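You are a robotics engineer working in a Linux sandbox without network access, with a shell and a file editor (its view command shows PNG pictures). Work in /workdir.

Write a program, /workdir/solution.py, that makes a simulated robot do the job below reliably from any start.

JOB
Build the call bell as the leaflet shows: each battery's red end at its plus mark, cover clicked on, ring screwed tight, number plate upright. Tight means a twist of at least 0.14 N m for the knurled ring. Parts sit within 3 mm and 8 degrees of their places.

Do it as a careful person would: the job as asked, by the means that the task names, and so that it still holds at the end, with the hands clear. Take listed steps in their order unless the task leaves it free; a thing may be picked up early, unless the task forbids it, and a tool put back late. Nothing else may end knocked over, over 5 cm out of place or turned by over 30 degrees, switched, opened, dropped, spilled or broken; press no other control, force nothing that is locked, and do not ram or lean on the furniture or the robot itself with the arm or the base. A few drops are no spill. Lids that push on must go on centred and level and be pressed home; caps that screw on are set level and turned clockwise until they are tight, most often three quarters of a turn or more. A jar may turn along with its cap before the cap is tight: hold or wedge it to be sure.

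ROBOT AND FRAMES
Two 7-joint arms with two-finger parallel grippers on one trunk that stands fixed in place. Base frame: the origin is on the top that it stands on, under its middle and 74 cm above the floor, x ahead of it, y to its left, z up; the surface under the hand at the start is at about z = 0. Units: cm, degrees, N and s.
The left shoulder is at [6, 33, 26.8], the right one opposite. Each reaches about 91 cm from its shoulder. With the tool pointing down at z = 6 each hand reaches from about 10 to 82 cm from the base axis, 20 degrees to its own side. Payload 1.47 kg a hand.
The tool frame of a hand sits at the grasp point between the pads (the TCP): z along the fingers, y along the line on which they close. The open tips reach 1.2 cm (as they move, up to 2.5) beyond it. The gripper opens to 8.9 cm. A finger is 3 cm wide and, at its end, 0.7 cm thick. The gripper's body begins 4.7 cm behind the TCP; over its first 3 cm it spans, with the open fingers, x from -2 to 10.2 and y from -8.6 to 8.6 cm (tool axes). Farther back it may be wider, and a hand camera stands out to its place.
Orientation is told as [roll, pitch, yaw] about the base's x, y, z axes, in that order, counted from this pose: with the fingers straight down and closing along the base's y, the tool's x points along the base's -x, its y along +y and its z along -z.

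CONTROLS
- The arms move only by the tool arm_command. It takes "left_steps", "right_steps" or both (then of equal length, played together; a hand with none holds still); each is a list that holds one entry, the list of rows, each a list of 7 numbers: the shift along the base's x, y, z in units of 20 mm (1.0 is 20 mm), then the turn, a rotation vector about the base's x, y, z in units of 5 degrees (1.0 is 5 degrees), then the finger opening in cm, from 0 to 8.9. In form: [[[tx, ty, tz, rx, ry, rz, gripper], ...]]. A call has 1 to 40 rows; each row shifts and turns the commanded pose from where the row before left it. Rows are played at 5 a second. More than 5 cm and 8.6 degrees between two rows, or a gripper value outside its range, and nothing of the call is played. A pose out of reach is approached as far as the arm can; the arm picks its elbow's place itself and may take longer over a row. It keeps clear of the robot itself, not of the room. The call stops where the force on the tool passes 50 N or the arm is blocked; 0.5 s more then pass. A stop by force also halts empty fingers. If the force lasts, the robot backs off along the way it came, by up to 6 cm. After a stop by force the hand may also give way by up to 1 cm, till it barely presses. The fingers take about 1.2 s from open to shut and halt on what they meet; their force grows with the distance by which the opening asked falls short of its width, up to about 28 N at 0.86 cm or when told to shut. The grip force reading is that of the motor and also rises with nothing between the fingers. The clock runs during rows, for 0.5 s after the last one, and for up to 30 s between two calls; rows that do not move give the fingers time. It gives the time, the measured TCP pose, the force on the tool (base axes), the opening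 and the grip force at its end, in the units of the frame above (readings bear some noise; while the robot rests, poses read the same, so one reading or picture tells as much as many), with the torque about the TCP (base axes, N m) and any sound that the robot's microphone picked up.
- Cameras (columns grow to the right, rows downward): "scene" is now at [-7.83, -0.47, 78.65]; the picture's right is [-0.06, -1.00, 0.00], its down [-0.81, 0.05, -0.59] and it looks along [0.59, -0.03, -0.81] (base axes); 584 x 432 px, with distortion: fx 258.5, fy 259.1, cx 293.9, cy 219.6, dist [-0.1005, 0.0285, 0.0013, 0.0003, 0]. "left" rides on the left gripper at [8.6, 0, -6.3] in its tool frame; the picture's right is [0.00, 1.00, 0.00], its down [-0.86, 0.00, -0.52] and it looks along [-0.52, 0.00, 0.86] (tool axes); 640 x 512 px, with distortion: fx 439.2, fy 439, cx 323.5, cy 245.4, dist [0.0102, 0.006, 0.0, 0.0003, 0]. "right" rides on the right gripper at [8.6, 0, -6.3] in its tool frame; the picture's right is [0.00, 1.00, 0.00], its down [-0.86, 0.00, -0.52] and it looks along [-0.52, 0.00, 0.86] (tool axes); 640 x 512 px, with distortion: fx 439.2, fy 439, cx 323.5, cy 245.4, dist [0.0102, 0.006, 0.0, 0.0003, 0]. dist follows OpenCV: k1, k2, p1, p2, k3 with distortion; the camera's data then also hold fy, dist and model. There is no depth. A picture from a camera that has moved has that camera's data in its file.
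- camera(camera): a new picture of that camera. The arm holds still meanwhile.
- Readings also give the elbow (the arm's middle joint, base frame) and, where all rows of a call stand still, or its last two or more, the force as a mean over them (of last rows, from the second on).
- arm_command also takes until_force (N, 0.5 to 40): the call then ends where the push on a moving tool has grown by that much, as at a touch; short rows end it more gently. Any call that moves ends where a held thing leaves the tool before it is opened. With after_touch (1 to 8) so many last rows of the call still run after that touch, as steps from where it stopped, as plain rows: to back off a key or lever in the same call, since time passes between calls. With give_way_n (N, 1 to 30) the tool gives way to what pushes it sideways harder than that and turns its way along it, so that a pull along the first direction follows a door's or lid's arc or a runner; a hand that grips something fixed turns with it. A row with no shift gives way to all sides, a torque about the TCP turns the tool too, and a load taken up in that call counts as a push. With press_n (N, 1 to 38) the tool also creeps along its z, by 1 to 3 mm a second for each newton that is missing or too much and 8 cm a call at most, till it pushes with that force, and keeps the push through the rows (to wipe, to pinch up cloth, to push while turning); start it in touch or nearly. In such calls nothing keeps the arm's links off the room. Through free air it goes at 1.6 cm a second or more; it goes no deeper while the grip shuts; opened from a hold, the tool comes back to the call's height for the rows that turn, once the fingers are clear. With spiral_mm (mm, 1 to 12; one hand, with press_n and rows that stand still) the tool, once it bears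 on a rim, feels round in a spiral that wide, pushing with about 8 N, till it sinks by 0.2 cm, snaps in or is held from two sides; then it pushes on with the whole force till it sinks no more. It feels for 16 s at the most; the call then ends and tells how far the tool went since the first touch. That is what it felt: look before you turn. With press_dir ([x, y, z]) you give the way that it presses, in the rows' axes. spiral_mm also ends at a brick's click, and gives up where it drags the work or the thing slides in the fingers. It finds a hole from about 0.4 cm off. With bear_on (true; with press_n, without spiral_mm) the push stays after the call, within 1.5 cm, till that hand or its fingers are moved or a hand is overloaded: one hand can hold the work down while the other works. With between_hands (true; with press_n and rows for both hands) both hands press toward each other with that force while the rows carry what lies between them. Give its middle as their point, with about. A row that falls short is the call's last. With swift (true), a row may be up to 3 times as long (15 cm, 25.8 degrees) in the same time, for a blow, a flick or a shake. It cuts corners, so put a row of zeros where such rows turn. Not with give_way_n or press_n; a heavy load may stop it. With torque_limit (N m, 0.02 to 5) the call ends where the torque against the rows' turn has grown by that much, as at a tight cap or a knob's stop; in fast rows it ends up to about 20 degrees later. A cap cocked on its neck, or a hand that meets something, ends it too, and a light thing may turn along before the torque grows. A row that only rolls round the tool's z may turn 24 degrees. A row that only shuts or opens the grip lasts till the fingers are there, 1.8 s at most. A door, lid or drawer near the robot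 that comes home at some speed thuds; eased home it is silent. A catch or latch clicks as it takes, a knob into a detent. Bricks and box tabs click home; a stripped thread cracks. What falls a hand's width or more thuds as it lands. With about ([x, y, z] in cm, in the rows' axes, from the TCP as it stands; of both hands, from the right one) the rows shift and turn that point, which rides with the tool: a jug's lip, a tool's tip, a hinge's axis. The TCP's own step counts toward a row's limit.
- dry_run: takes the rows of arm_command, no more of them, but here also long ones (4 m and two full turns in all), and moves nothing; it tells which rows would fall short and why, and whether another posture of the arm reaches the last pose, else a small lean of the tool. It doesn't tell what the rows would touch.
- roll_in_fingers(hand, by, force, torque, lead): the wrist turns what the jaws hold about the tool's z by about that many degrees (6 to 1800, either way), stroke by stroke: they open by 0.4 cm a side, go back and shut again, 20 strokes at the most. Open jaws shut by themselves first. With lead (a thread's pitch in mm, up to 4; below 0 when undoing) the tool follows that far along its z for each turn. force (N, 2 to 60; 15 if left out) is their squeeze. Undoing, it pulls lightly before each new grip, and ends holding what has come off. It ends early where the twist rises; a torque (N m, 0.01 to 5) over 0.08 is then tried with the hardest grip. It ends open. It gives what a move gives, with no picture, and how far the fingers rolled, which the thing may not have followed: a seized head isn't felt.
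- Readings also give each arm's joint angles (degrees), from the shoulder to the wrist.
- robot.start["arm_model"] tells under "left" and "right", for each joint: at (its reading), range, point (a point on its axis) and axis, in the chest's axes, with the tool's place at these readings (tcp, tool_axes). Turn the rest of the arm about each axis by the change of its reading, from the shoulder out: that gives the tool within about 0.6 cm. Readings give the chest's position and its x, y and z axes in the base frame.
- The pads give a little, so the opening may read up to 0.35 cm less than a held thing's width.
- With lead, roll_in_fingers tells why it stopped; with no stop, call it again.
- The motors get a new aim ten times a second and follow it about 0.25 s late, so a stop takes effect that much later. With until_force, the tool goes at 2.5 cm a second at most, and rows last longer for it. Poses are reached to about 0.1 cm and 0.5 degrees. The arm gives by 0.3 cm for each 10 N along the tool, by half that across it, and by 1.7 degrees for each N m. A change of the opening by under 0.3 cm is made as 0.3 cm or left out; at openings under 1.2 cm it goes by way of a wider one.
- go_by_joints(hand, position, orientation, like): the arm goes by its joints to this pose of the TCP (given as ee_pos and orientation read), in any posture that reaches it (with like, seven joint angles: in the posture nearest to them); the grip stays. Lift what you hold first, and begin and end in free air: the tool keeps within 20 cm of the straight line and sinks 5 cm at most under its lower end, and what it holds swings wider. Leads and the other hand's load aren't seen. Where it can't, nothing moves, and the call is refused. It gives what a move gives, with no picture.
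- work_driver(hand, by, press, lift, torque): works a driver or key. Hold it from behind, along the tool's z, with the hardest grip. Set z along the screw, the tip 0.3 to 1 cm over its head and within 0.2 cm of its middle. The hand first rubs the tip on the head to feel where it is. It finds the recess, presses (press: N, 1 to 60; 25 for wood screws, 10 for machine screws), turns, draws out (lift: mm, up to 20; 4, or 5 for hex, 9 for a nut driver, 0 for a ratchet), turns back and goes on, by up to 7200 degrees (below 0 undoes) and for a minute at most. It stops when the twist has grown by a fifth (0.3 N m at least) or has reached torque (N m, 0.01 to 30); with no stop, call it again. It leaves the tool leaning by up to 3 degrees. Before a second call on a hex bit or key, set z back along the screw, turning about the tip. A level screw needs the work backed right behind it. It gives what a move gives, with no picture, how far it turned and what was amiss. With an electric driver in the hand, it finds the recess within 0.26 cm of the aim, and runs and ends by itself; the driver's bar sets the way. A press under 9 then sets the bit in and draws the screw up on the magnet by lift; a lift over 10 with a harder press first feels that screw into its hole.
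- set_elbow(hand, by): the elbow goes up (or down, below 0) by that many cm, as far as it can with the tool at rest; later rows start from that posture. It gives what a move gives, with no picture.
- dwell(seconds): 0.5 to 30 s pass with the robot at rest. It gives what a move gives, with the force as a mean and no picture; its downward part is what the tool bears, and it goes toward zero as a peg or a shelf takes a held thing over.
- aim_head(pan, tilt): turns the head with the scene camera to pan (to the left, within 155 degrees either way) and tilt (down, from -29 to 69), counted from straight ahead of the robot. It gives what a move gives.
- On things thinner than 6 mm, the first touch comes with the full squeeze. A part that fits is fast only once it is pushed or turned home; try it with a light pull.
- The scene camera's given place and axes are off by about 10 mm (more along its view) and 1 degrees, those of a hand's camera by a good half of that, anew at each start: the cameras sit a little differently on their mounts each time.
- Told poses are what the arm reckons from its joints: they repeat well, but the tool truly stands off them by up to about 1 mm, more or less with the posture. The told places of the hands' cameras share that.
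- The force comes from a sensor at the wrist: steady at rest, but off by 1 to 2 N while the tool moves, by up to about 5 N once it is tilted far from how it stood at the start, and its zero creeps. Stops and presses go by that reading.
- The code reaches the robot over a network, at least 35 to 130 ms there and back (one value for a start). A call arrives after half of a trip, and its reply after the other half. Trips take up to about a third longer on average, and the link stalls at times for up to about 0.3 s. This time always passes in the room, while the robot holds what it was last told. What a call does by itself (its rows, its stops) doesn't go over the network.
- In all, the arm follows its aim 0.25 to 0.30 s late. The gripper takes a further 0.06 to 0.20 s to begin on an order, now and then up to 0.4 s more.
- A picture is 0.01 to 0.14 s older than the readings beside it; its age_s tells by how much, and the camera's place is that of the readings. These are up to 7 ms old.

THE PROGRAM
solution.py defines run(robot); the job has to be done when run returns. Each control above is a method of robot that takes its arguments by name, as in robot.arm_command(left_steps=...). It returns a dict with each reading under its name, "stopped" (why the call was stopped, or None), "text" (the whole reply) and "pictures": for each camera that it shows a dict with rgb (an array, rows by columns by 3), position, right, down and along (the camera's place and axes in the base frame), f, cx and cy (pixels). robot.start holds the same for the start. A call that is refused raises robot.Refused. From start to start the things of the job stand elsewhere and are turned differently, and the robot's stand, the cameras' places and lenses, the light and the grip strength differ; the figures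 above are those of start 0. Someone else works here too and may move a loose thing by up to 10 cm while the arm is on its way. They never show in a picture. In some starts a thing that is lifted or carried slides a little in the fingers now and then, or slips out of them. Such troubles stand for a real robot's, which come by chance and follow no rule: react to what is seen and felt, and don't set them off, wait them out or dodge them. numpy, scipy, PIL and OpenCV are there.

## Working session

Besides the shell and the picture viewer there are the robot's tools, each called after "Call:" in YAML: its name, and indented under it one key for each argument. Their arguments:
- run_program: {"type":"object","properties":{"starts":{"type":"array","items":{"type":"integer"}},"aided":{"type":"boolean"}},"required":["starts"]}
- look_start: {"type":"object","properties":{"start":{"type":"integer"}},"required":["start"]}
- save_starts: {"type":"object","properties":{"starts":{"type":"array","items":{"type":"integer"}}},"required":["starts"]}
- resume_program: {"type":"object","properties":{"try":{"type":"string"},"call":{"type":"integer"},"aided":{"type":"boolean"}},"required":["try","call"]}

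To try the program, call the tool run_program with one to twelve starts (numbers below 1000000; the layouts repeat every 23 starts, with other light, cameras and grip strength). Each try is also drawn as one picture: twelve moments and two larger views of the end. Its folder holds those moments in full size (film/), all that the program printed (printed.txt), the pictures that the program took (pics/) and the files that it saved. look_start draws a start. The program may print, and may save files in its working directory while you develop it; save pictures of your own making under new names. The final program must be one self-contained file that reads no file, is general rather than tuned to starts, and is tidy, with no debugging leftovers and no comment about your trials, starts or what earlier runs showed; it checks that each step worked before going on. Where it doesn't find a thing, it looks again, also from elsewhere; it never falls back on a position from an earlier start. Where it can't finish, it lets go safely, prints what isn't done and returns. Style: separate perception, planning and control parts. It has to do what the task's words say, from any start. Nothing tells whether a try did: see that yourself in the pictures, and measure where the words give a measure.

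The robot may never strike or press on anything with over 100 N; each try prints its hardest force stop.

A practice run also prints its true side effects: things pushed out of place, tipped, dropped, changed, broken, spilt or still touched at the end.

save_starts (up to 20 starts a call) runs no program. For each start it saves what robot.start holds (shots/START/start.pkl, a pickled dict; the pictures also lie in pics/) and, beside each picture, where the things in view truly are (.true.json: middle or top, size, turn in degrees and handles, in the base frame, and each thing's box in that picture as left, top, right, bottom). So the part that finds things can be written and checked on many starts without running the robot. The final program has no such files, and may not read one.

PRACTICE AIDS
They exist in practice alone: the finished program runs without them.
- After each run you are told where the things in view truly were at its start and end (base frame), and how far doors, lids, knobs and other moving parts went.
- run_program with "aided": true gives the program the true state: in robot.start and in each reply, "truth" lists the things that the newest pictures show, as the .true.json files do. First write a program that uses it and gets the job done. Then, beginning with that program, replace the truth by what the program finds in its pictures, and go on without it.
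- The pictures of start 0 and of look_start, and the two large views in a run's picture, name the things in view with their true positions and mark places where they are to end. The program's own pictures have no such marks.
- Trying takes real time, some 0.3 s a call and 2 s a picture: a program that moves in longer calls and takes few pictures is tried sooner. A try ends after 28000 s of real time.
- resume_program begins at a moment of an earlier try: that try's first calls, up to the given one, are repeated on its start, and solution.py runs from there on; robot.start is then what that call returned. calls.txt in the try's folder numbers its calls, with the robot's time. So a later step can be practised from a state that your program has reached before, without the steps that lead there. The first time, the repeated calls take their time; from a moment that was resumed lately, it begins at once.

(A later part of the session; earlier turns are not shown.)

```bash
cd /workdir && ls && wc -l src/*.py && cat src/a_geometry.py src/b_models.py
```

```text
ALL
an1.py
an2.py
an3.py
bundle.py
cal.pkl
collect.py
colours.pkl
data.py
dev.py
e1.py
kin0.py
lab.py
mont.py
pics
runs
shots
solution.py
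src
start0
t.py
tab.py
v
xlib.py
  205 src/a_geometry.py
  237 src/b_models.py
  149 src/c1_views.py
  172 src/c2_search.py
  135 src/c3_scene.py
  112 src/d_planning.py
   88 src/e_control.py
 1098 total
"""Builds the call bell: batteries, cover, radio module, button, ring and number plate.

Lengths are in cm, angles in degrees, forces in N. A pose is a 4 x 4 matrix.
The parts of the program: geometry and models, perception, planning, control, and the job itself.
"""
import cv2
import numpy as np
from scipy.ndimage import distance_transform_edt
from scipy.optimize import least_squares
from scipy.spatial import cKDTree
from scipy.spatial.transform import Rotation


class Trouble(Exception):
    """A step did not work out."""


# ======================================================================================
# Geometry
# ======================================================================================

UP = np.array([0.0, 0.0, 1.0])


def pose(position=(0, 0, 0), axes=None):
    result = np.eye(4)
    result[:3, 3] = position
    if axes is not None:
        result[:3, :3] = axes
    return result


def shift(x=0.0, y=0.0, z=0.0):
    return pose((x, y, z))


def turn(x=0.0, y=0.0, z=0.0):
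    """The turn by a rotation vector."""
    return pose(axes=cv2.Rodrigues(np.radians([x, y, z]))[0])


def nudge(vector):
    """The pose for three shifts and a rotation vector."""
    result = turn(*vector[3:6])
    result[:3, 3] = vector[:3]
    return result


def inverse(frame):
    return pose(-frame[:3, :3].T @ frame[:3, 3], frame[:3, :3].T)


def apply(frames, points):
    """Points, given in a frame (or in each of many), in that frame's parent."""
    points = np.asarray(points, float)
    if frames.ndim == 2:
        return points @ frames[:3, :3].T + frames[:3, 3]
    return points @ frames[:, :3, :3].swapaxes(1, 2) + frames[:, None, :3, 3]


def unit(vectors):
    return vectors / np.maximum(np.linalg.norm(vectors, axis=-1, keepdims=True), 1e-9)


def angle_between(a, b):
    return np.degrees(np.arccos(np.clip((unit(a) * unit(b)).sum(-1), -1, 1)))


def difference(goal, start):
    """The shift and the rotation vector, in the parent's axes, that lead from start to goal."""
    spin = Rotation.from_matrix(goal[:3, :3] @ start[:3, :3].T).as_rotvec(degrees=True)
    return goal[:3, 3] - start[:3, 3], spin


def yaw_of(frame):
    return np.degrees(np.arctan2(frame[1, 0], frame[0, 0]))


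def standing(x, y, z=0.0, yaw=0.0):
    return shift(x, y, z) @ turn(z=yaw)


def grid(*ranges):
    """All combinations of the values in the ranges, one to a row."""
    return np.stack(np.meshgrid(*ranges, indexing="ij"), -1).reshape(-1, len(ranges))


def circle(count):
    angles = np.arange(count) * 2 * np.pi / count
    return np.c_[np.cos(angles), np.sin(angles), np.zeros(count)]


def along_line(a, b, spacing):
    """Points spread between a and b, and the line's direction for each."""
    count = max(1, int(round(np.linalg.norm(b - a) / spacing)))
    share = (np.arange(count)[:, None] + 0.5) / count
    return a + share * (b - a), np.tile(unit(b - a), (count, 1))


def slab_span(origin, steps, half):
    """Where the rays origin + t * step enter and leave the box of these half sizes."""
    steps = np.where(np.abs(steps) < 1e-9, 1e-9, steps)
    first, second = (-half - origin) / steps, (half - origin) / steps
    return np.minimum(first, second).max(1), np.maximum(first, second).min(1)


class Box:
    """A box between given bounds in x, y and z; frame places it in the thing that it is part of."""

    def __init__(self, xs, ys, zs, frame=np.eye(4)):
        bounds = np.array([xs, ys, zs], float)
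        self.frame = frame @ pose(bounds.mean(1))
        self.back = inverse(self.frame)
        self.half = np.abs(bounds[:, 1] - bounds[:, 0]) / 2

    def corners(self, swell=0.0):
        return apply(self.frame, grid(*[(-h, h) for h in self.half + swell]))

    def skin(self, spacing):
        """Points that cover the surface."""
        points = grid(*[np.linspace(-h, h, int(np.ceil(2 * h / spacing)) + 1) for h in self.half])
        return apply(self.frame, points[(np.abs(points) > self.half - 1e-6).any(1)])

    def distance(self, points):
        gap = np.abs(apply(self.back, points)) - self.half
        return np.linalg.norm(np.maximum(gap, 0), axis=-1) + np.minimum(gap.max(-1), 0)

    def hides(self, eye, points, swell):
        """Which points the box, grown by swell, hides from the eye."""
        origin = apply(self.back, eye)
        enter, leave = slab_span(origin, apply(self.back, points) - origin, self.half + swell)
        return (enter < leave) & (enter < 1) & (leave > 0)

    def edges(self, eye, spacing):
        """The edges that face the eye, as pairs of points and directions."""
        origin = apply(self.back, eye)
        lines = []
        for axis in range(3):
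            i, j = (axis + 1) % 3, (axis + 2) % 3
            for a, b in grid((-1, 1), (-1, 1)):
                if a * origin[i] > self.half[i] or b * origin[j] > self.half[j]:
                    ends = np.zeros((2, 3))
                    ends[:, [axis, i, j]] = [(-1, a, b), (1, a, b)]
                    lines.append(along_line(*apply(self.frame, ends * self.half), spacing))
        return lines


class Mark:
    """A flat, level outline that shows on a thing."""

    def __init__(self, xs, ys, z):
        self.points = np.array([(xs[0], ys[0], z), (xs[1], ys[0], z), (xs[1], ys[1], z), (xs[0], ys[1], z)], float)

    def edges(self, eye, spacing):
        return [along_line(a, b, spacing) for a, b in zip(self.points, np.roll(self.points, 1, 0))]


class Drum:
    """An upright cylinder, hollow if it has a bore."""

    def __init__(self, radius, zs, centre=(0, 0), bore=0.0):
        self.centre = np.array([*centre, np.mean(zs)])
        self.radius, self.bore, self.half = radius, bore, abs(zs[1] - zs[0]) / 2

    def corners(self):
        rim = self.centre + self.radius * circle(32)
        return np.r_[rim - self.half * UP, rim + self.half * UP]

    def skin(self, spacing):
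        rim = self.centre + self.radius * circle(max(6, int(2 * np.pi * self.radius / spacing)))
        heights = np.linspace(-self.half, self.half, int(np.ceil(2 * self.half / spacing)) + 1)
        return np.concatenate([rim + height * UP for height in heights])

    def distance(self, points):
        local = points - self.centre
        side = np.hypot(local[..., 0], local[..., 1]) - self.radius
        end = np.abs(local[..., 2]) - self.half
        return np.hypot(np.maximum(side, 0), np.maximum(end, 0)) + np.minimum(np.maximum(side, end), 0)

    def hides(self, eye, points, swell):
        origin, steps = eye - self.centre, points - eye
        enter, leave = slab_span(origin[2:], steps[:, 2:], self.half + swell)
        enter, leave = np.maximum(enter, 0), np.minimum(leave, 1)
        nearest = -(steps[:, :2] @ origin[:2]) / np.maximum((steps[:, :2] ** 2).sum(1), 1e-9)
        inner, first, last = (np.linalg.norm(origin[:2] + t[:, None] * steps[:, :2], axis=1)
                              for t in (np.clip(nearest, enter, leave), enter, leave))
        return (enter < leave) & (inner < self.radius + swell) & (np.maximum(first, last) > self.bore - swell)

    def edges(self, eye, spacing):
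        origin = eye - self.centre
        lines = []
        for side in (-1, 1):
            open_end = side * origin[2] > self.half
            for radius in (self.radius, self.bore) if open_end and self.bore else (self.radius,):
                out = circle(max(8, int(2 * np.pi * radius / spacing)))
                out = out[open_end | (out @ origin > radius)]
                lines.append((self.centre + radius * out + side * self.half * UP, np.cross(UP, out)))
        reach = np.hypot(*origin[:2])
        if reach > self.radius:
            for angle in np.arctan2(origin[1], origin[0]) + np.arccos(self.radius / reach) * np.array([-1, 1]):
                middle = self.centre + self.radius * np.array([np.cos(angle), np.sin(angle), 0])
                lines.append(along_line(middle - self.half * UP, middle + self.half * UP, spacing))
        return lines


# ======================================================================================
# Models: the things of the kit, the gripper and the arms
# ======================================================================================

class Shape:
    """What a kind of thing is made of, in its own frame.

    solids show their edges, marks are outlines on them, studs only stand in the way;
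    paint gives points that look like each colour from above and from the sides.
    """

    def __init__(self, solids, paint, marks=(), studs=(), soft=False, mistakes=(0,)):
        self.solids, self.marks, self.studs = list(solids), list(marks), list(studs)
        self.paint = {colour: np.array(points, float) for colour, points in paint.items()}
        self.soft, self.mistakes = soft, mistakes
        self.corners = np.concatenate([solid.corners() for solid in self.solids])
        self.middle = (self.corners.min(0) + self.corners.max(0)) / 2
        self.reach = np.linalg.norm(self.corners - self.middle, axis=1).max()
        self.skin = np.concatenate([solid.skin(1.2) for solid in self.solids])


def around(centre, half):
    return centre - half, centre + half


def rings(*circles):
    return np.concatenate([radius * circle(12) + height * UP for radius, height in circles])


def spread_over(half_x, half_y, heights, count=5):
    return grid(np.linspace(-half_x, half_x, count), np.linspace(-half_y, half_y, count), heights)


HOLDER, COLLAR, SLOT = (3.7, -1.2), (-3.7, -1.2), (0.0, 3.9)
FLOOR = 1.4
BAYS = (HOLDER[0] - 1.35, HOLDER[0] + 1.35)


def posts(bays, y, zs):
    """The eight posts that keep two batteries from rolling."""
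    return [Box(around(bay + dx, 0.15), around(y + dy, 0.3), zs) for bay, dx, dy in grid(bays, (-0.9, 0.9), (-1.8, 1.8))]


def foot_shape():
    base = Box(around(0, 7.46), around(0, 4.97), (0.22, 1.3))
    holder = Box(around(HOLDER[0], 2.46), around(HOLDER[1], 2.86), (FLOOR, 1.66))
    slot = Box(around(SLOT[0], 3.25), around(SLOT[1], 0.6), (FLOOR, 2.35))
    mouth = Mark(around(SLOT[0], 2.96), around(SLOT[1], 0.3), 2.35)
    top = spread_over(6.7, 4.2, [1.3], 7)
    paint = {"dark": top[holder.distance(top) > 1.0], "white": spread_over(1.9, 0.8, [1.7], 4) + (*HOLDER, 0)}
    return Shape([base, holder, slot, Drum(2.36, (FLOOR, 1.96), COLLAR, 2.02)], paint, [mouth],
                 posts(BAYS, HOLDER[1], (1.7, 2.4)))


def leaflet_shape():
    slope, length = np.degrees(np.arctan2(9.65, 26.5)), np.hypot(9.65, 26.5)
    sheets = [Box((-21, 21), (-0.05, 0.05), (-length, 0), shift(z=26.5) @ turn(x=side * slope)) for side in (-1, 1)]
    face = grid(np.linspace(-19.5, 19.5, 9), [0], np.linspace(-12.5, 12.5, 6))
    return Shape(sheets, {"print": np.concatenate([apply(sheet.frame, face) for sheet in sheets])})


SHAPES = {
    "foot": foot_shape(),
    "battery": Shape([Drum(0.68, (-2.44, 0.83)), Drum(0.68, (0.83, 2.44))],
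                     {"dark": rings((0.35, -2), (0.35, -1), (0.35, 0.1)), "red": rings((0.35, 1.4), (0.35, 2))}),
    "cover": Shape([Box(around(0, 2.78), around(0, 3.18), (0, 2.15))], {"grey": spread_over(2.4, 2.8, [2.15])},
                   mistakes=(0, 30, 60, 90, 120, 150)),
    "module": Shape([Drum(1.95, (0.08, 1.6)), Drum(0.29, (1.6, 2.0))], {"green": rings((1.65, 0.35), (1.65, 1.3), (1, 1))}),
    "button": Shape([Drum(1.96, (0.03, 0.18)), Drum(1.56, (0.18, 1.44))], {"red": rings((1.7, 0.1), (1.3, 1.2), (1, 0.5))},
                    soft=True),
    "ring": Shape([Drum(2.8, (0.03, 2.18), bore=1.65)], {"brass": rings((2.5, 0.4), (2.5, 1.9), (2.05, 2.15))}),
    "plate": Shape([Box(around(0, 2.88), around(0, 0.24), (0, 5.98))], {"cream": spread_over(2.5, 0, [1.6, 3.5, 5.5, 5.9])}),
    "battery board": Shape([Box(around(0, 6.96), around(0, 9.47), (0, 0.96))], {"wood": spread_over(6.2, 8.7, [1], 7)},
                           studs=posts((-2.5, 2.5), -5, (1, 1.7)), mistakes=(0, 45, 90, 135)),
    "parts board": Shape([Box(around(0, 8.46), around(0, 9.46), (0, 0.96)), Box(around(0, 3.23), around(7.5, 0.58), (1, 1.97))],
                         {"wood": spread_over(7.7, 8.7, [1], 7)}, mistakes=range(0, 360, 45)),
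    "leaflet": leaflet_shape(),
}
PARTS = ("battery", "cover", "module", "button", "ring", "plate")


class Thing:
    """A thing on the table, as far as the robot knows it."""

    def __init__(self, kind, frame=None):
        self.kind, self.shape, self.frame = kind, SHAPES[kind], frame
        self.score = 0.0

    @property
    def middle(self):
        return apply(self.frame, self.shape.middle)

    def distance(self, points):
        local = apply(inverse(self.frame), points)
        return np.min([solid.distance(local) for solid in self.shape.solids + self.shape.studs], axis=0)

    def may_hide(self, eye, points):
        rays, to_middle = unit(points - eye), self.middle - eye
        return (np.linalg.norm(np.cross(rays, to_middle), axis=1) < self.shape.reach + 1).any()

    def hides(self, eye, points, swell):
        back = inverse(self.frame)
        eye, points = apply(back, eye), apply(back, points)
        return np.any([solid.hides(eye, points, swell) for solid in self.shape.solids + self.shape.studs], axis=0)


class World:
    """All that has been found on the table."""

    def __init__(self):
        self.things = []
        self.cloth = None

    def all(self, *kinds):
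        return [thing for thing in self.things if thing.kind in kinds]

    def first(self, kind):
        return next(iter(self.all(kind)), None)


MAST = [Drum(4.5, (0, 70), (-1, 0)), Box((-4, 5), (-2.5, 2.5), (0, 13))]
WIDE_OPEN = 8.9
PAD_HALF = 1.55
CAMERA_MOUNT = shift(8.6, 0, -6.3) @ turn(y=-31.1) @ turn(z=90)


def tip_depth(opening):
    """How far the fingertips reach beyond the TCP; they swing on links."""
    return np.sqrt(5.5 ** 2 - ((opening - 1.9) / 2) ** 2) - 3.0


def finger_boxes(opening):
    tip, inner = tip_depth(opening), opening / 2
    boxes = []
    for side in (-1, 1):
        boxes.append(Box(around(0, PAD_HALF), side * np.array([inner, inner + 0.7]), (tip - 4.2, tip)))
        boxes.append(Box((-0.95, 0.95), side * np.array([inner + 0.7, inner + 1.25]), (tip - 4.2, tip - 1.0)))
    return boxes


def link_boxes(opening):
    tip, inner = tip_depth(opening), opening / 2
    return [Box((-1.9, 1.9), side * np.array([inner + 0.3, inner + 3.0]), (-4.7, tip - 3.4)) for side in (-1, 1)]


def body_boxes(opening):
    knuckle = 5.5 + 0.35 * opening
    return link_boxes(opening) + [Box((-3.4, 3.4), (-5.2, 5.2), (-15, -4.7)), Box((-1.9, 1.9), (-knuckle, knuckle), (-9, -4.5)),
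                                  Box((3.4, 11.1), (-1.9, 1.9), (-9.6, -5.5)), Box((-5.8, -3.4), (-2.5, 2.5), (-11, -7))]


def gripper_points(opening):
    """Points on the gripper in the tool frame, and the room that each needs around it."""
    fingers = np.concatenate([box.skin(0.8) for box in finger_boxes(opening)])
    fingers = fingers[fingers[:, 2] > tip_depth(opening) - 3]
    body = np.concatenate([box.skin(4.0) for box in body_boxes(opening)])
    return np.r_[fingers, body], np.r_[np.zeros(len(fingers)), np.full(len(body), 0.8)]


class Chain:
    """The kinematics of one arm."""

    def __init__(self, start, hand):
        model = start["arm_model"][hand]
        chest = pose(start["chest position"], np.transpose(start["chest axes"]))
        self.zero, self.limits = np.array(model["at"], float), np.array(model["range"], float)
        self.points = apply(chest, model["point"])
        self.axes = unit(np.array(model["axis"], float) @ chest[:3, :3].T)
        self.tool = chest @ pose(model["tcp"], Rotation.from_matrix(np.transpose(model["tool_axes"])).as_matrix())
        self.shoulder = self.points[0]

    def forward(self, joints):
        """For each row of joint angles: the tool's pose, the joints' places and their axes."""
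        angles = np.radians(np.atleast_2d(joints) - self.zero)
        frames = np.tile(np.eye(4), (len(angles), 1, 1))
        points, axes = [], []
        for point, axis, angle in zip(self.points, self.axes, angles.T):
            points.append(frames[:, :3, :3] @ point + frames[:, :3, 3])
            axes.append(frames[:, :3, :3] @ axis)
            cross = np.cross(np.eye(3), axis)
            step = np.tile(np.eye(4), (len(angles), 1, 1))
            step[:, :3, :3] += np.sin(angle)[:, None, None] * cross + (1 - np.cos(angle))[:, None, None] * (cross @ cross)
            step[:, :3, 3] = point - step[:, :3, :3] @ point
            frames = frames @ step
        return frames @ self.tool, np.stack(points, 1), np.stack(axes, 1)

    def solve(self, tools, seeds):
        """Joint angles near the seeds for each tool pose, and whether they reach it."""
        joints = np.array(np.broadcast_to(seeds, (len(tools), 7)), float)
        ease = np.array([1, 1, 0.3, 1, 0.6, 1, 1])
        for _ in range(24):
            now, points, axes = self.forward(joints)
            spin = Rotation.from_matrix(tools[:, :3, :3] @ now[:, :3, :3].swapaxes(1, 2)).as_rotvec()
            error = np.c_[tools[:, :3, 3] - now[:, :3, 3], 20 * spin]
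            rates = np.concatenate([np.cross(axes, now[:, None, :3, 3] - points), 20 * axes], 2) * ease[:, None]
            gram = rates.swapaxes(1, 2) @ rates + 1.0 * np.eye(6)
            step = np.degrees((rates @ np.linalg.solve(gram, error[..., None]))[..., 0]) * ease
            joints += step * np.minimum(1, 20 / np.maximum(np.abs(step).max(1, keepdims=True), 1e-9))
            joints[:, 6] = (joints[:, 6] + 180) % 360 - 180
            joints[:, :6] = np.clip(joints[:, :6], self.limits[:6, 0] + 5, self.limits[:6, 1] - 5)
        elbow_free = (joints[:, 3] > 38) & (joints[:, 3] < 173)
        return joints, (np.linalg.norm(error, axis=1) < 0.1) & (np.abs(joints[:, 6]) < self.limits[6, 1] - 8) & elbow_free

    def postures(self, tools):
        """Joint angles with the elbow up for each tool pose; close to the shoulder the wrist is turned over."""
        out = tools[:, :3, 3] - 12 * tools[:, :3, 2] - self.shoulder
        bearing = np.degrees(np.arctan2(out[:, 1], out[:, 0])) * np.sign(self.axes[0, 2])
        joints, reached = np.zeros((len(tools), 7)), np.zeros(len(tools), bool)
        for seed, limit in (((20, 0, 100, 0, 60), np.inf), ((-5, 0, 155, 150, -25), 32), ((-5, 0, 155, -150, -25), 32)):
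            todo = ~reached & (np.hypot(out[:, 0], out[:, 1]) < limit)
            if todo.any():
                seeds = np.c_[bearing[todo], np.tile([*seed, 0], (todo.sum(), 1))]
                now, _, axes = self.forward(seeds)
                wanted, has = tools[todo, :3, 0], now[:, :3, 0]
                seeds[:, 6] = np.degrees(np.arctan2((np.cross(has, wanted) * axes[:, 6]).sum(1), (has * wanted).sum(1)))
                joints[todo], reached[todo] = self.solve(tools[todo], seeds)
        return joints, reached

    def spheres(self, joints):
        """Centres and radii of balls that cover the arm from the upper arm to the flange."""
        tools, points, axes = self.forward(joints)
        elbow, wrist, flange = points[:, 3], points[:, 5], points[:, 6]
        bend = wrist + axes[:, 4] * ((elbow - wrist) * axes[:, 4]).sum(1, keepdims=True)
        centres = [(points[:, 0] + points[:, 2]) / 2, points[:, 2], elbow]
        centres += [bend + share * (wrist - bend) for share in (0, 0.2, 0.4, 0.6, 0.8, 1)]
        centres += [flange - depth * tools[:, :3, 2] for depth in (9.7, 5, 0.5)]
        return np.stack(centres, 1), np.array([8, 8, 9, 7, 6.5, 6.5, 6.5, 7, 7.5, 7, 6, 5.5])

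    def bodies(self, joints):
        """Convex heaps of points that cover the arm, with its column and its gripper."""
        centres, radii = self.spheres(joints)
        ball = unit(grid((-1, 0, 1), (-1, 0, 1), (-1, 0, 1)))
        balls = [centre + radius * ball for centre, radius in zip([self.shoulder, *centres[0]], [8, *radii])]
        hand = apply(self.forward(joints)[0][0], gripper_points(WIDE_OPEN)[0])
        return [Drum(6.5, (0, 30), self.shoulder[:2]).corners(), hand] + [np.r_[a, b] for a, b in zip(balls, balls[1:])]
```

```bash
cd /workdir && cat src/c1_views.py src/c2_search.py
```

```text
# ======================================================================================
# Perception: pictures, and models fitted to their edges
# ======================================================================================

class Camera:
    """What has been learned about a camera: how it truly sits, and how it shows the table's colour."""

    def __init__(self):
        self.error = np.eye(4)
        self.calibrated = False
        self.table = None


class View:
    """One picture, with the gripper's place at that moment if the camera rides on one."""

    def __init__(self, camera, picture, tool=None, opening=None, robot_bodies=()):
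        self.camera, self.tool, self.opening, self.robot_bodies = camera, tool, opening, list(robot_bodies)
        axes = np.transpose([picture["right"], picture["down"], picture["along"]])
        self.told = pose(picture["position"], Rotation.from_matrix(axes).as_matrix())
        self.focal = np.array([picture["f"], picture.get("fy", picture["f"])], float)
        self.centre = np.array([picture["cx"], picture["cy"]], float)
        self.lens = np.array(picture.get("dist", np.zeros(5)), float)
        self.rgb = cv2.GaussianBlur(np.asarray(picture["rgb"], np.float32)[..., :3], (0, 0), 0.8)
        self.size = np.array(self.rgb.shape[1::-1])
        self.cache = {}

    @property
    def frame(self):
        return self.told @ self.camera.error

    @property
    def eye(self):
        return self.frame[:3, 3]

    def project(self, points):
        back = inverse(self.frame)
        x, y, z = back[:3, :3] @ np.reshape(points, (-1, 3)).T + back[:3, 3:]
        x, y = x / np.maximum(z, 0.5), y / np.maximum(z, 0.5)
        k1, k2, p1, p2, k3 = self.lens
        r = np.minimum(x * x + y * y, 2.5)
        gain = 1 + r * (k1 + r * (k2 + r * k3)) + 2 * np.clip(p1 * y + p2 * x, -0.01, 0.01)
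        pixels = np.stack([(x * gain + p2 * r) * self.focal[0], (y * gain + p1 * r) * self.focal[1]], -1) + self.centre
        return pixels.reshape(*np.shape(points)[:-1], 2)

    def on_level(self, pixels, height):
        """Where the rays through the pixels meet the level plane at that height."""
        matrix = np.c_[np.diag([*self.focal, 1])[:, :2], [*self.centre, 1]]
        flat = cv2.undistortPoints(np.array(pixels, float).reshape(-1, 1, 2), matrix, self.lens)[:, 0]
        rays = np.c_[flat, np.ones(len(flat))] @ self.frame[:3, :3].T
        return self.eye + rays * ((height - self.eye[2]) / np.minimum(rays[:, 2:], -0.05))

    def indices(self, pixels):
        return tuple(np.clip(pixels[..., k] + 0.5, 0, self.size[k] - 1).astype(int) for k in (1, 0))

    def read(self, image, pixels):
        """The values of an image at the nearest pixels."""
        return image[self.indices(pixels)]

    def shows(self, points, things=()):
        """Which points lie in the picture, and are hidden neither by the fingers nor by the things."""
        pixels = self.project(points)
        shown = ((pixels > 4) & (pixels < self.size - 5)).all(1)
        if self.tool is not None:
            back = inverse(self.tool)
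            eye, local = apply(back, self.eye), apply(back, points)
            for box in finger_boxes(self.opening) + link_boxes(self.opening):
                shown &= ~box.hides(eye, local, 0.15 if self.camera.calibrated else 1.3)
        nearer = points + 0.3 * unit(self.eye - points)
        for thing in things:
            if shown.any() and thing.may_hide(self.eye, points[shown]):
                shown &= ~thing.hides(self.eye, nearer, 1.0 if thing.kind == "leaflet" else 0.05)
        return shown


def outline(thing, view, others, spacing=7.0):
    """Points on the thing's edges that the view shows, in the thing's frame, and the edges' normals in the picture."""
    step = spacing * np.linalg.norm(thing.middle - view.eye) / view.focal[0]
    eye = apply(inverse(thing.frame), view.eye)
    lines = [line for solid in thing.shape.solids + thing.shape.marks for line in solid.edges(eye, step)]
    points, directions = (np.concatenate(column) for column in zip(*lines))
    placed = apply(thing.frame, points)
    along = view.project(apply(thing.frame, points + 0.01 * directions)) - view.project(placed)
    shown = view.shows(placed, others) & ~thing.hides(view.eye, placed, -0.04)
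    shown &= np.linalg.norm(along, axis=1) > 0.0025 * spacing / step
    if thing.shape.soft:
        across = 0.06 * unit(np.cross(points - eye, directions))
        beside = [thing.hides(view.eye, apply(thing.frame, 2 * (points + side * across) - eye), 0) for side in (-1, 1)]
        shown &= ~(beside[0] & beside[1])
    return points[shown], (unit(along) @ [[0, 1], [-1, 0]])[shown]


def nearest_edges(view, pixels, normals, reach):
    """The strongest edge within reach along each normal, and whether there is one."""
    steps = np.arange(-reach - 1.5, reach + 1.6, 0.5)
    where = (pixels[:, None] + steps[:, None] * normals[:, None]).astype(np.float32)
    sideways = (normals @ [[0, 1], [-1, 0]]).astype(np.float32)[:, None]
    profile = sum(cv2.remap(view.rgb, where + k * sideways, None, cv2.INTER_LINEAR) for k in (-1.5, 0, 1.5)) / 3
    slope = np.linalg.norm(profile[:, 4:] - profile[:, :-4], axis=2)
    left, middle, right = slope[:, :-2], slope[:, 1:-1], slope[:, 2:]
    peaks = middle * (middle >= left) * (middle > right)
    best = (np.sqrt(peaks) * np.exp(-0.5 * (steps[3:-3] / reach) ** 2)).argmax(1)
    a, b, c = (values[np.arange(len(best)), best] for values in (left, peaks, right))
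    offset = steps[3:-3][best] + 0.5 * np.clip(0.5 * (c - a) / np.maximum(2 * b - a - c, 1e-6), -1, 1)
    return pixels + offset[:, None] * normals, b > 3.0 + 0.02 * profile.mean((1, 2))


def fit_edges(thing, views, others, spread, reaches=(3, 2, 1.5), camera=None):
    """Moves the thing, and a camera on its mount if one is given, till the model's edges lie on the pictures'.

    spread is how far the thing may go in each of its six freedoms (base axes). Returns the share
    of edge points that agree with each view.
    """
    start, pivot = thing.frame, pose(thing.middle)
    spread = np.r_[spread, [1.0] * 6 * (camera is not None)]

    def place(values):
        values = values * spread
        thing.frame = pivot @ nudge(values[:6]) @ inverse(pivot) @ start
        if camera is not None:
            camera.error = mount @ nudge(values[6:])

    def misses(values):
        place(values)
        return [((view.project(apply(thing.frame, points)) - edges) * normals).sum(1)
                for view, points, normals, edges, _ in matches]

    mount = None if camera is None else camera.error
    values = np.zeros(len(spread))
    for reach in reaches:
        matches = []
        for view in views:
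            points, normals = outline(thing, view, others)
            if len(points):
                edges, found = nearest_edges(view, view.project(apply(thing.frame, points)), normals, reach)
                matches.append((view, points[found], normals[found], edges[found], len(points)))
        if sum(len(match[1]) for match in matches) < 12:
            place(np.zeros(len(spread)))
            return np.zeros(len(views))
        for _ in range(4):
            miss = np.concatenate(misses(values))
            rates = np.transpose([np.concatenate(misses(values + step)) - miss for step in 0.01 * np.eye(len(values))]) / 0.01
            weighted = rates.T / (1 + (miss / (0.3 * reach)) ** 2)
            values = values - np.linalg.solve(weighted @ rates + np.eye(len(values)), weighted @ miss + values)
        place(values)
    shares = {match[0]: (np.abs(miss) < 1.0).sum() / match[4] for match, miss in zip(matches, misses(values))}
    return np.array([shares.get(view, 0.0) for view in views])


# ======================================================================================
# Perception: searching the pictures for things
# ======================================================================================

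def ramp(values, zero, one):
    return np.clip((values - zero) / (one - zero), 0, 1)


def tones(view):
    """Lightness, redness and blueness of each pixel, on a log scale on which the table is zero."""
    logs = np.log((view.rgb * (120 / view.camera.table).astype(np.float32) + 6) / 126)
    return 0.6 * logs[..., 0] + 0.4 * logs[..., 1], logs[..., 0] - logs[..., 1], logs[..., 2] - logs[..., 1]


def likeness(view, colour):
    """How much each pixel looks like that colour, from 0 to 1."""
    if colour not in view.cache:
        light, red, blue = tones(view)
        pale, ruddy = blue - red, red + 0.45 * blue
        view.cache[colour] = {
            "red": lambda: ramp(ruddy, 0.2, 0.4) * np.maximum(ramp(red + 0.8 * light, 0.2, 0.4), ramp(red, 0.78, 0.95)),
            "cloth": lambda: ramp(ruddy, 0.35, 0.5) * ramp(light, -1.5, -1.2) * ramp(red, 1.0, 0.85),
            "green": lambda: ramp(red, -0.05, -0.18) * ramp(blue, 0.03, -0.08) * ramp(light, 0.55, 0.35),
            "brass": lambda: np.maximum(ramp(blue, -0.28, -0.45) * ramp(red, -0.25, -0.1) * ramp(ruddy, 0.25, 0.1),
                                        ramp(light, 0.4, 0.55) * ramp(pale, 0.1, -0.1)),
            "dark": lambda: ramp(light, -0.25, -0.7) * ramp(ruddy, 0.45, 0.3) * ramp(blue, -0.55, -0.35),
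            "white": lambda: ramp(pale, 0.04, 0.12) * ramp(light, -0.4, -0.1),
            "grey": lambda: ramp(pale, 0.02, 0.14) * ramp(light, 0.1, -0.1) * ramp(light, -1.1, -0.8) * ramp(ruddy, 0.1, 0.04),
            "print": lambda: ramp(pale, 0.04, 0.11) * ramp(light, -1.0, -0.6) * ramp(ruddy, 0.1, 0.04),
            "cream": lambda: ramp(pale, -0.24, -0.12) * ramp(light, -0.8, -0.4) * ramp(ruddy, 0.15, 0.08),
            "wood": lambda: ramp(pale, -0.12, -0.24) * ramp(blue, -0.55, -0.38) * ramp(ruddy, 0.25, 0.12) * ramp(red, 0, 0.08),
        }[colour]().astype(np.float16)
    return view.cache[colour]


def edge_distances(view):
    """For eight directions of the normal, each pixel's distance from the nearest edge that runs so."""
    if "edges" not in view.cache:
        lifted = 16 * np.sqrt(view.rgb + 10)
        dx, dy = cv2.Sobel(lifted, cv2.CV_32F, 1, 0), cv2.Sobel(lifted, cv2.CV_32F, 0, 1)
        xx, xy, yy = (dx * dx).sum(2), (dx * dy).sum(2), (dy * dy).sum(2)
        strength, direction = np.sqrt(xx + yy), 0.5 * np.arctan2(2 * xy, xx - yy)
        low = max(14.0, 2.8 * float(np.median(strength)))
        slopes = [(4 * strength * wave(direction)).astype(np.int16) for wave in (np.cos, np.sin)]
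        edges = cv2.Canny(*slopes, 4 * low, 7 * low, L2gradient=True) > 0
        view.cache["edges"] = np.stack([
            np.minimum(cv2.distanceTransform(np.uint8(~(edges & (np.cos(2 * direction - k * np.pi / 4) > 0.7))), cv2.DIST_L2, 3), 60)
            for k in range(8)]).astype(np.float16)
    return view.cache["edges"]


def open_pixels(view, things):
    """The part of the picture that shows neither the robot nor one of the things."""
    mask = np.zeros(view.rgb.shape[:2], np.uint8)
    mask[2:-2, 2:-2] = 1
    bodies = [apply(thing.frame, solid.corners()) for thing in things if "board" not in thing.kind
              for solid in thing.shape.solids] + view.robot_bodies
    if view.tool is not None:
        swell = 0.1 if view.camera.calibrated else 1.0
        bodies += [apply(view.tool, box.corners(swell)) for box in finger_boxes(view.opening) + link_boxes(view.opening)]
    for corners in bodies:
        ahead = apply(inverse(view.frame), corners)[:, 2] > 0.6
        if ahead.any():
            cv2.fillConvexPoly(mask, cv2.convexHull(np.int32(np.rint(view.project(corners[ahead])))), 0)
    return mask


def scatter(frame, pivot, values):
    """Copies of a pose, each shifted and turned about the pivot by a row of values."""
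    turns = Rotation.from_rotvec(values[:, 3:], degrees=True).as_matrix()
    frames = np.tile(frame, (len(values), 1, 1))
    frames[:, :3, :3] = turns @ frame[:3, :3]
    frames[:, :3, 3] = pivot + turns @ (frame[:3, 3] - pivot) + values[:, :3]
    return frames


class Search:
    """Looks for one kind of thing in some views, leaving out what the other things hide."""

    def __init__(self, kind, views, others):
        self.kind, self.shape, self.views, self.others = kind, SHAPES[kind], views, others
        self.masks = [open_pixels(view, others) for view in views]
        self.random = np.random.default_rng(0)

    def colour_score(self, frames):
        """For each pose, how well the colours are there where the thing would have them."""
        score = 1.0
        for colour, points in self.shape.paint.items():
            hits, seen = 0.0, 0.15
            for view, mask in zip(self.views, self.masks):
                pixels = view.project(apply(frames, points))
                visible = view.read(mask, pixels)
                hits = hits + (visible * view.read(likeness(view, colour), pixels)).mean(1, dtype=float)
                seen = seen + visible.mean(1)
            score = score * (hits / seen) ** (1 / len(self.shape.paint))
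        return score

    def edge_score(self, frames, outlines, slack):
        """For each pose, the share of its outlines that lies within about slack cm of an edge."""
        hits, seen = 0.0, 0.15
        for view, mask, (points, normals) in zip(self.views, self.masks, outlines):
            if len(points):
                pixels = view.project(apply(frames, points))
                bins = np.rint(np.arctan2(normals[:, 1], normals[:, 0]) * 8 / np.pi).astype(int) % 8
                tolerance = max(1.5, slack * view.focal[0] / np.linalg.norm(frames[0, :3, 3] - view.eye))
                gaps = edge_distances(view)[(bins, *view.indices(pixels))].astype(np.float32)
                visible = view.read(mask, pixels)
                hits = hits + (visible / (1 + (gaps / tolerance) ** 2)).mean(1)
                seen = seen + visible.mean(1)
        return hits / seen

    def outlines(self, thing):
        result = []
        for view in self.views:
            size = thing.shape.reach * view.focal[0] / np.linalg.norm(thing.middle - view.eye)
            result.append(outline(thing, view, (), np.clip(size / 7, 3, 22)))
        return result

    def score(self, thing):
        frames = thing.frame[None]
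        return float(np.sqrt(self.colour_score(frames) * self.edge_score(frames, self.outlines(thing), 0.05))[0])

    def refine(self, frame, spread, rounds=12, count=160):
        """The best pose near the given one, by drawing poses ever closer around the best ones."""
        thing = Thing(self.kind, frame)
        spread = np.array(spread, float)
        covariance = np.diag(spread ** 2)
        for index in range(rounds):
            if index % 3 == 0:
                outlines = self.outlines(thing)
            values = self.random.normal(size=(count, 6)) @ np.linalg.cholesky(covariance + 1e-8 * np.eye(6)).T
            frames = scatter(thing.frame, thing.middle, values)
            slack = 0.35 * np.sqrt(covariance[0, 0] + covariance[1, 1])
            best = values[np.argsort(self.colour_score(frames) + 1.5 * self.edge_score(frames, outlines, slack))[-count // 9:]]
            thing.frame = scatter(thing.frame, thing.middle, best.mean(0)[None])[0]
            covariance = 0.35 * covariance + 0.65 * best.T @ best / len(best)
        return thing

    def guesses(self, rests, allowed, count):
        """Likely poses, each one of the resting poses shifted and turned on the table, that lie well apart."""
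        colour, points = list(self.shape.paint.items())[-1]
        frames = []
        for view, mask in zip(self.views, self.masks):
            rows, columns = np.nonzero((likeness(view, colour) > 0.5) & (mask > 0))
            if len(rows):
                chosen = self.random.integers(len(rows), size=2500)
                values = np.c_[np.zeros((2500, 5)), self.random.uniform(0, 360, 2500)]
                tries = scatter(np.eye(4), np.zeros(3), values) @ np.array(rests)[self.random.integers(len(rests), size=2500)]
                anchors = apply(tries, points[self.random.integers(len(points), size=2500)][:, None])[:, 0]
                tries[:, :2, 3] += (view.on_level(np.c_[columns, rows][chosen], anchors[:, 2:]) - anchors)[:, :2]
                frames.append(tries[allowed(tries[:, :3, 3])])
        frames = np.concatenate(frames) if frames else np.zeros((0, 4, 4))
        scores = self.colour_score(frames) if len(frames) else np.zeros(0)
        result = []
        while len(result) < count and len(frames) and scores.max() > 0.25:
            result.append(frames[scores.argmax()])
            apart = np.linalg.norm(frames[:, :3, 3] - result[-1][:3, 3], axis=1) > 0.6 * self.shape.reach
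            frames, scores = frames[apart], scores[apart]
        return result

    def find(self, rests, allowed, count=4):
        """The things of this kind that the views may show, with their scores, best first."""
        size = 0.12 * self.shape.reach + 0.3
        found = []
        for guess in self.guesses(rests, allowed, count):
            for yaw in self.shape.mistakes:
                middle = pose(apply(guess, self.shape.middle))
                thing = self.refine(middle @ turn(z=yaw) @ inverse(middle) @ guess, (size, size, 0, 0, 0, 14), 9, 110)
                found.append((self.score(thing), thing))
        return sorted(found, key=lambda pair: -pair[0])
```

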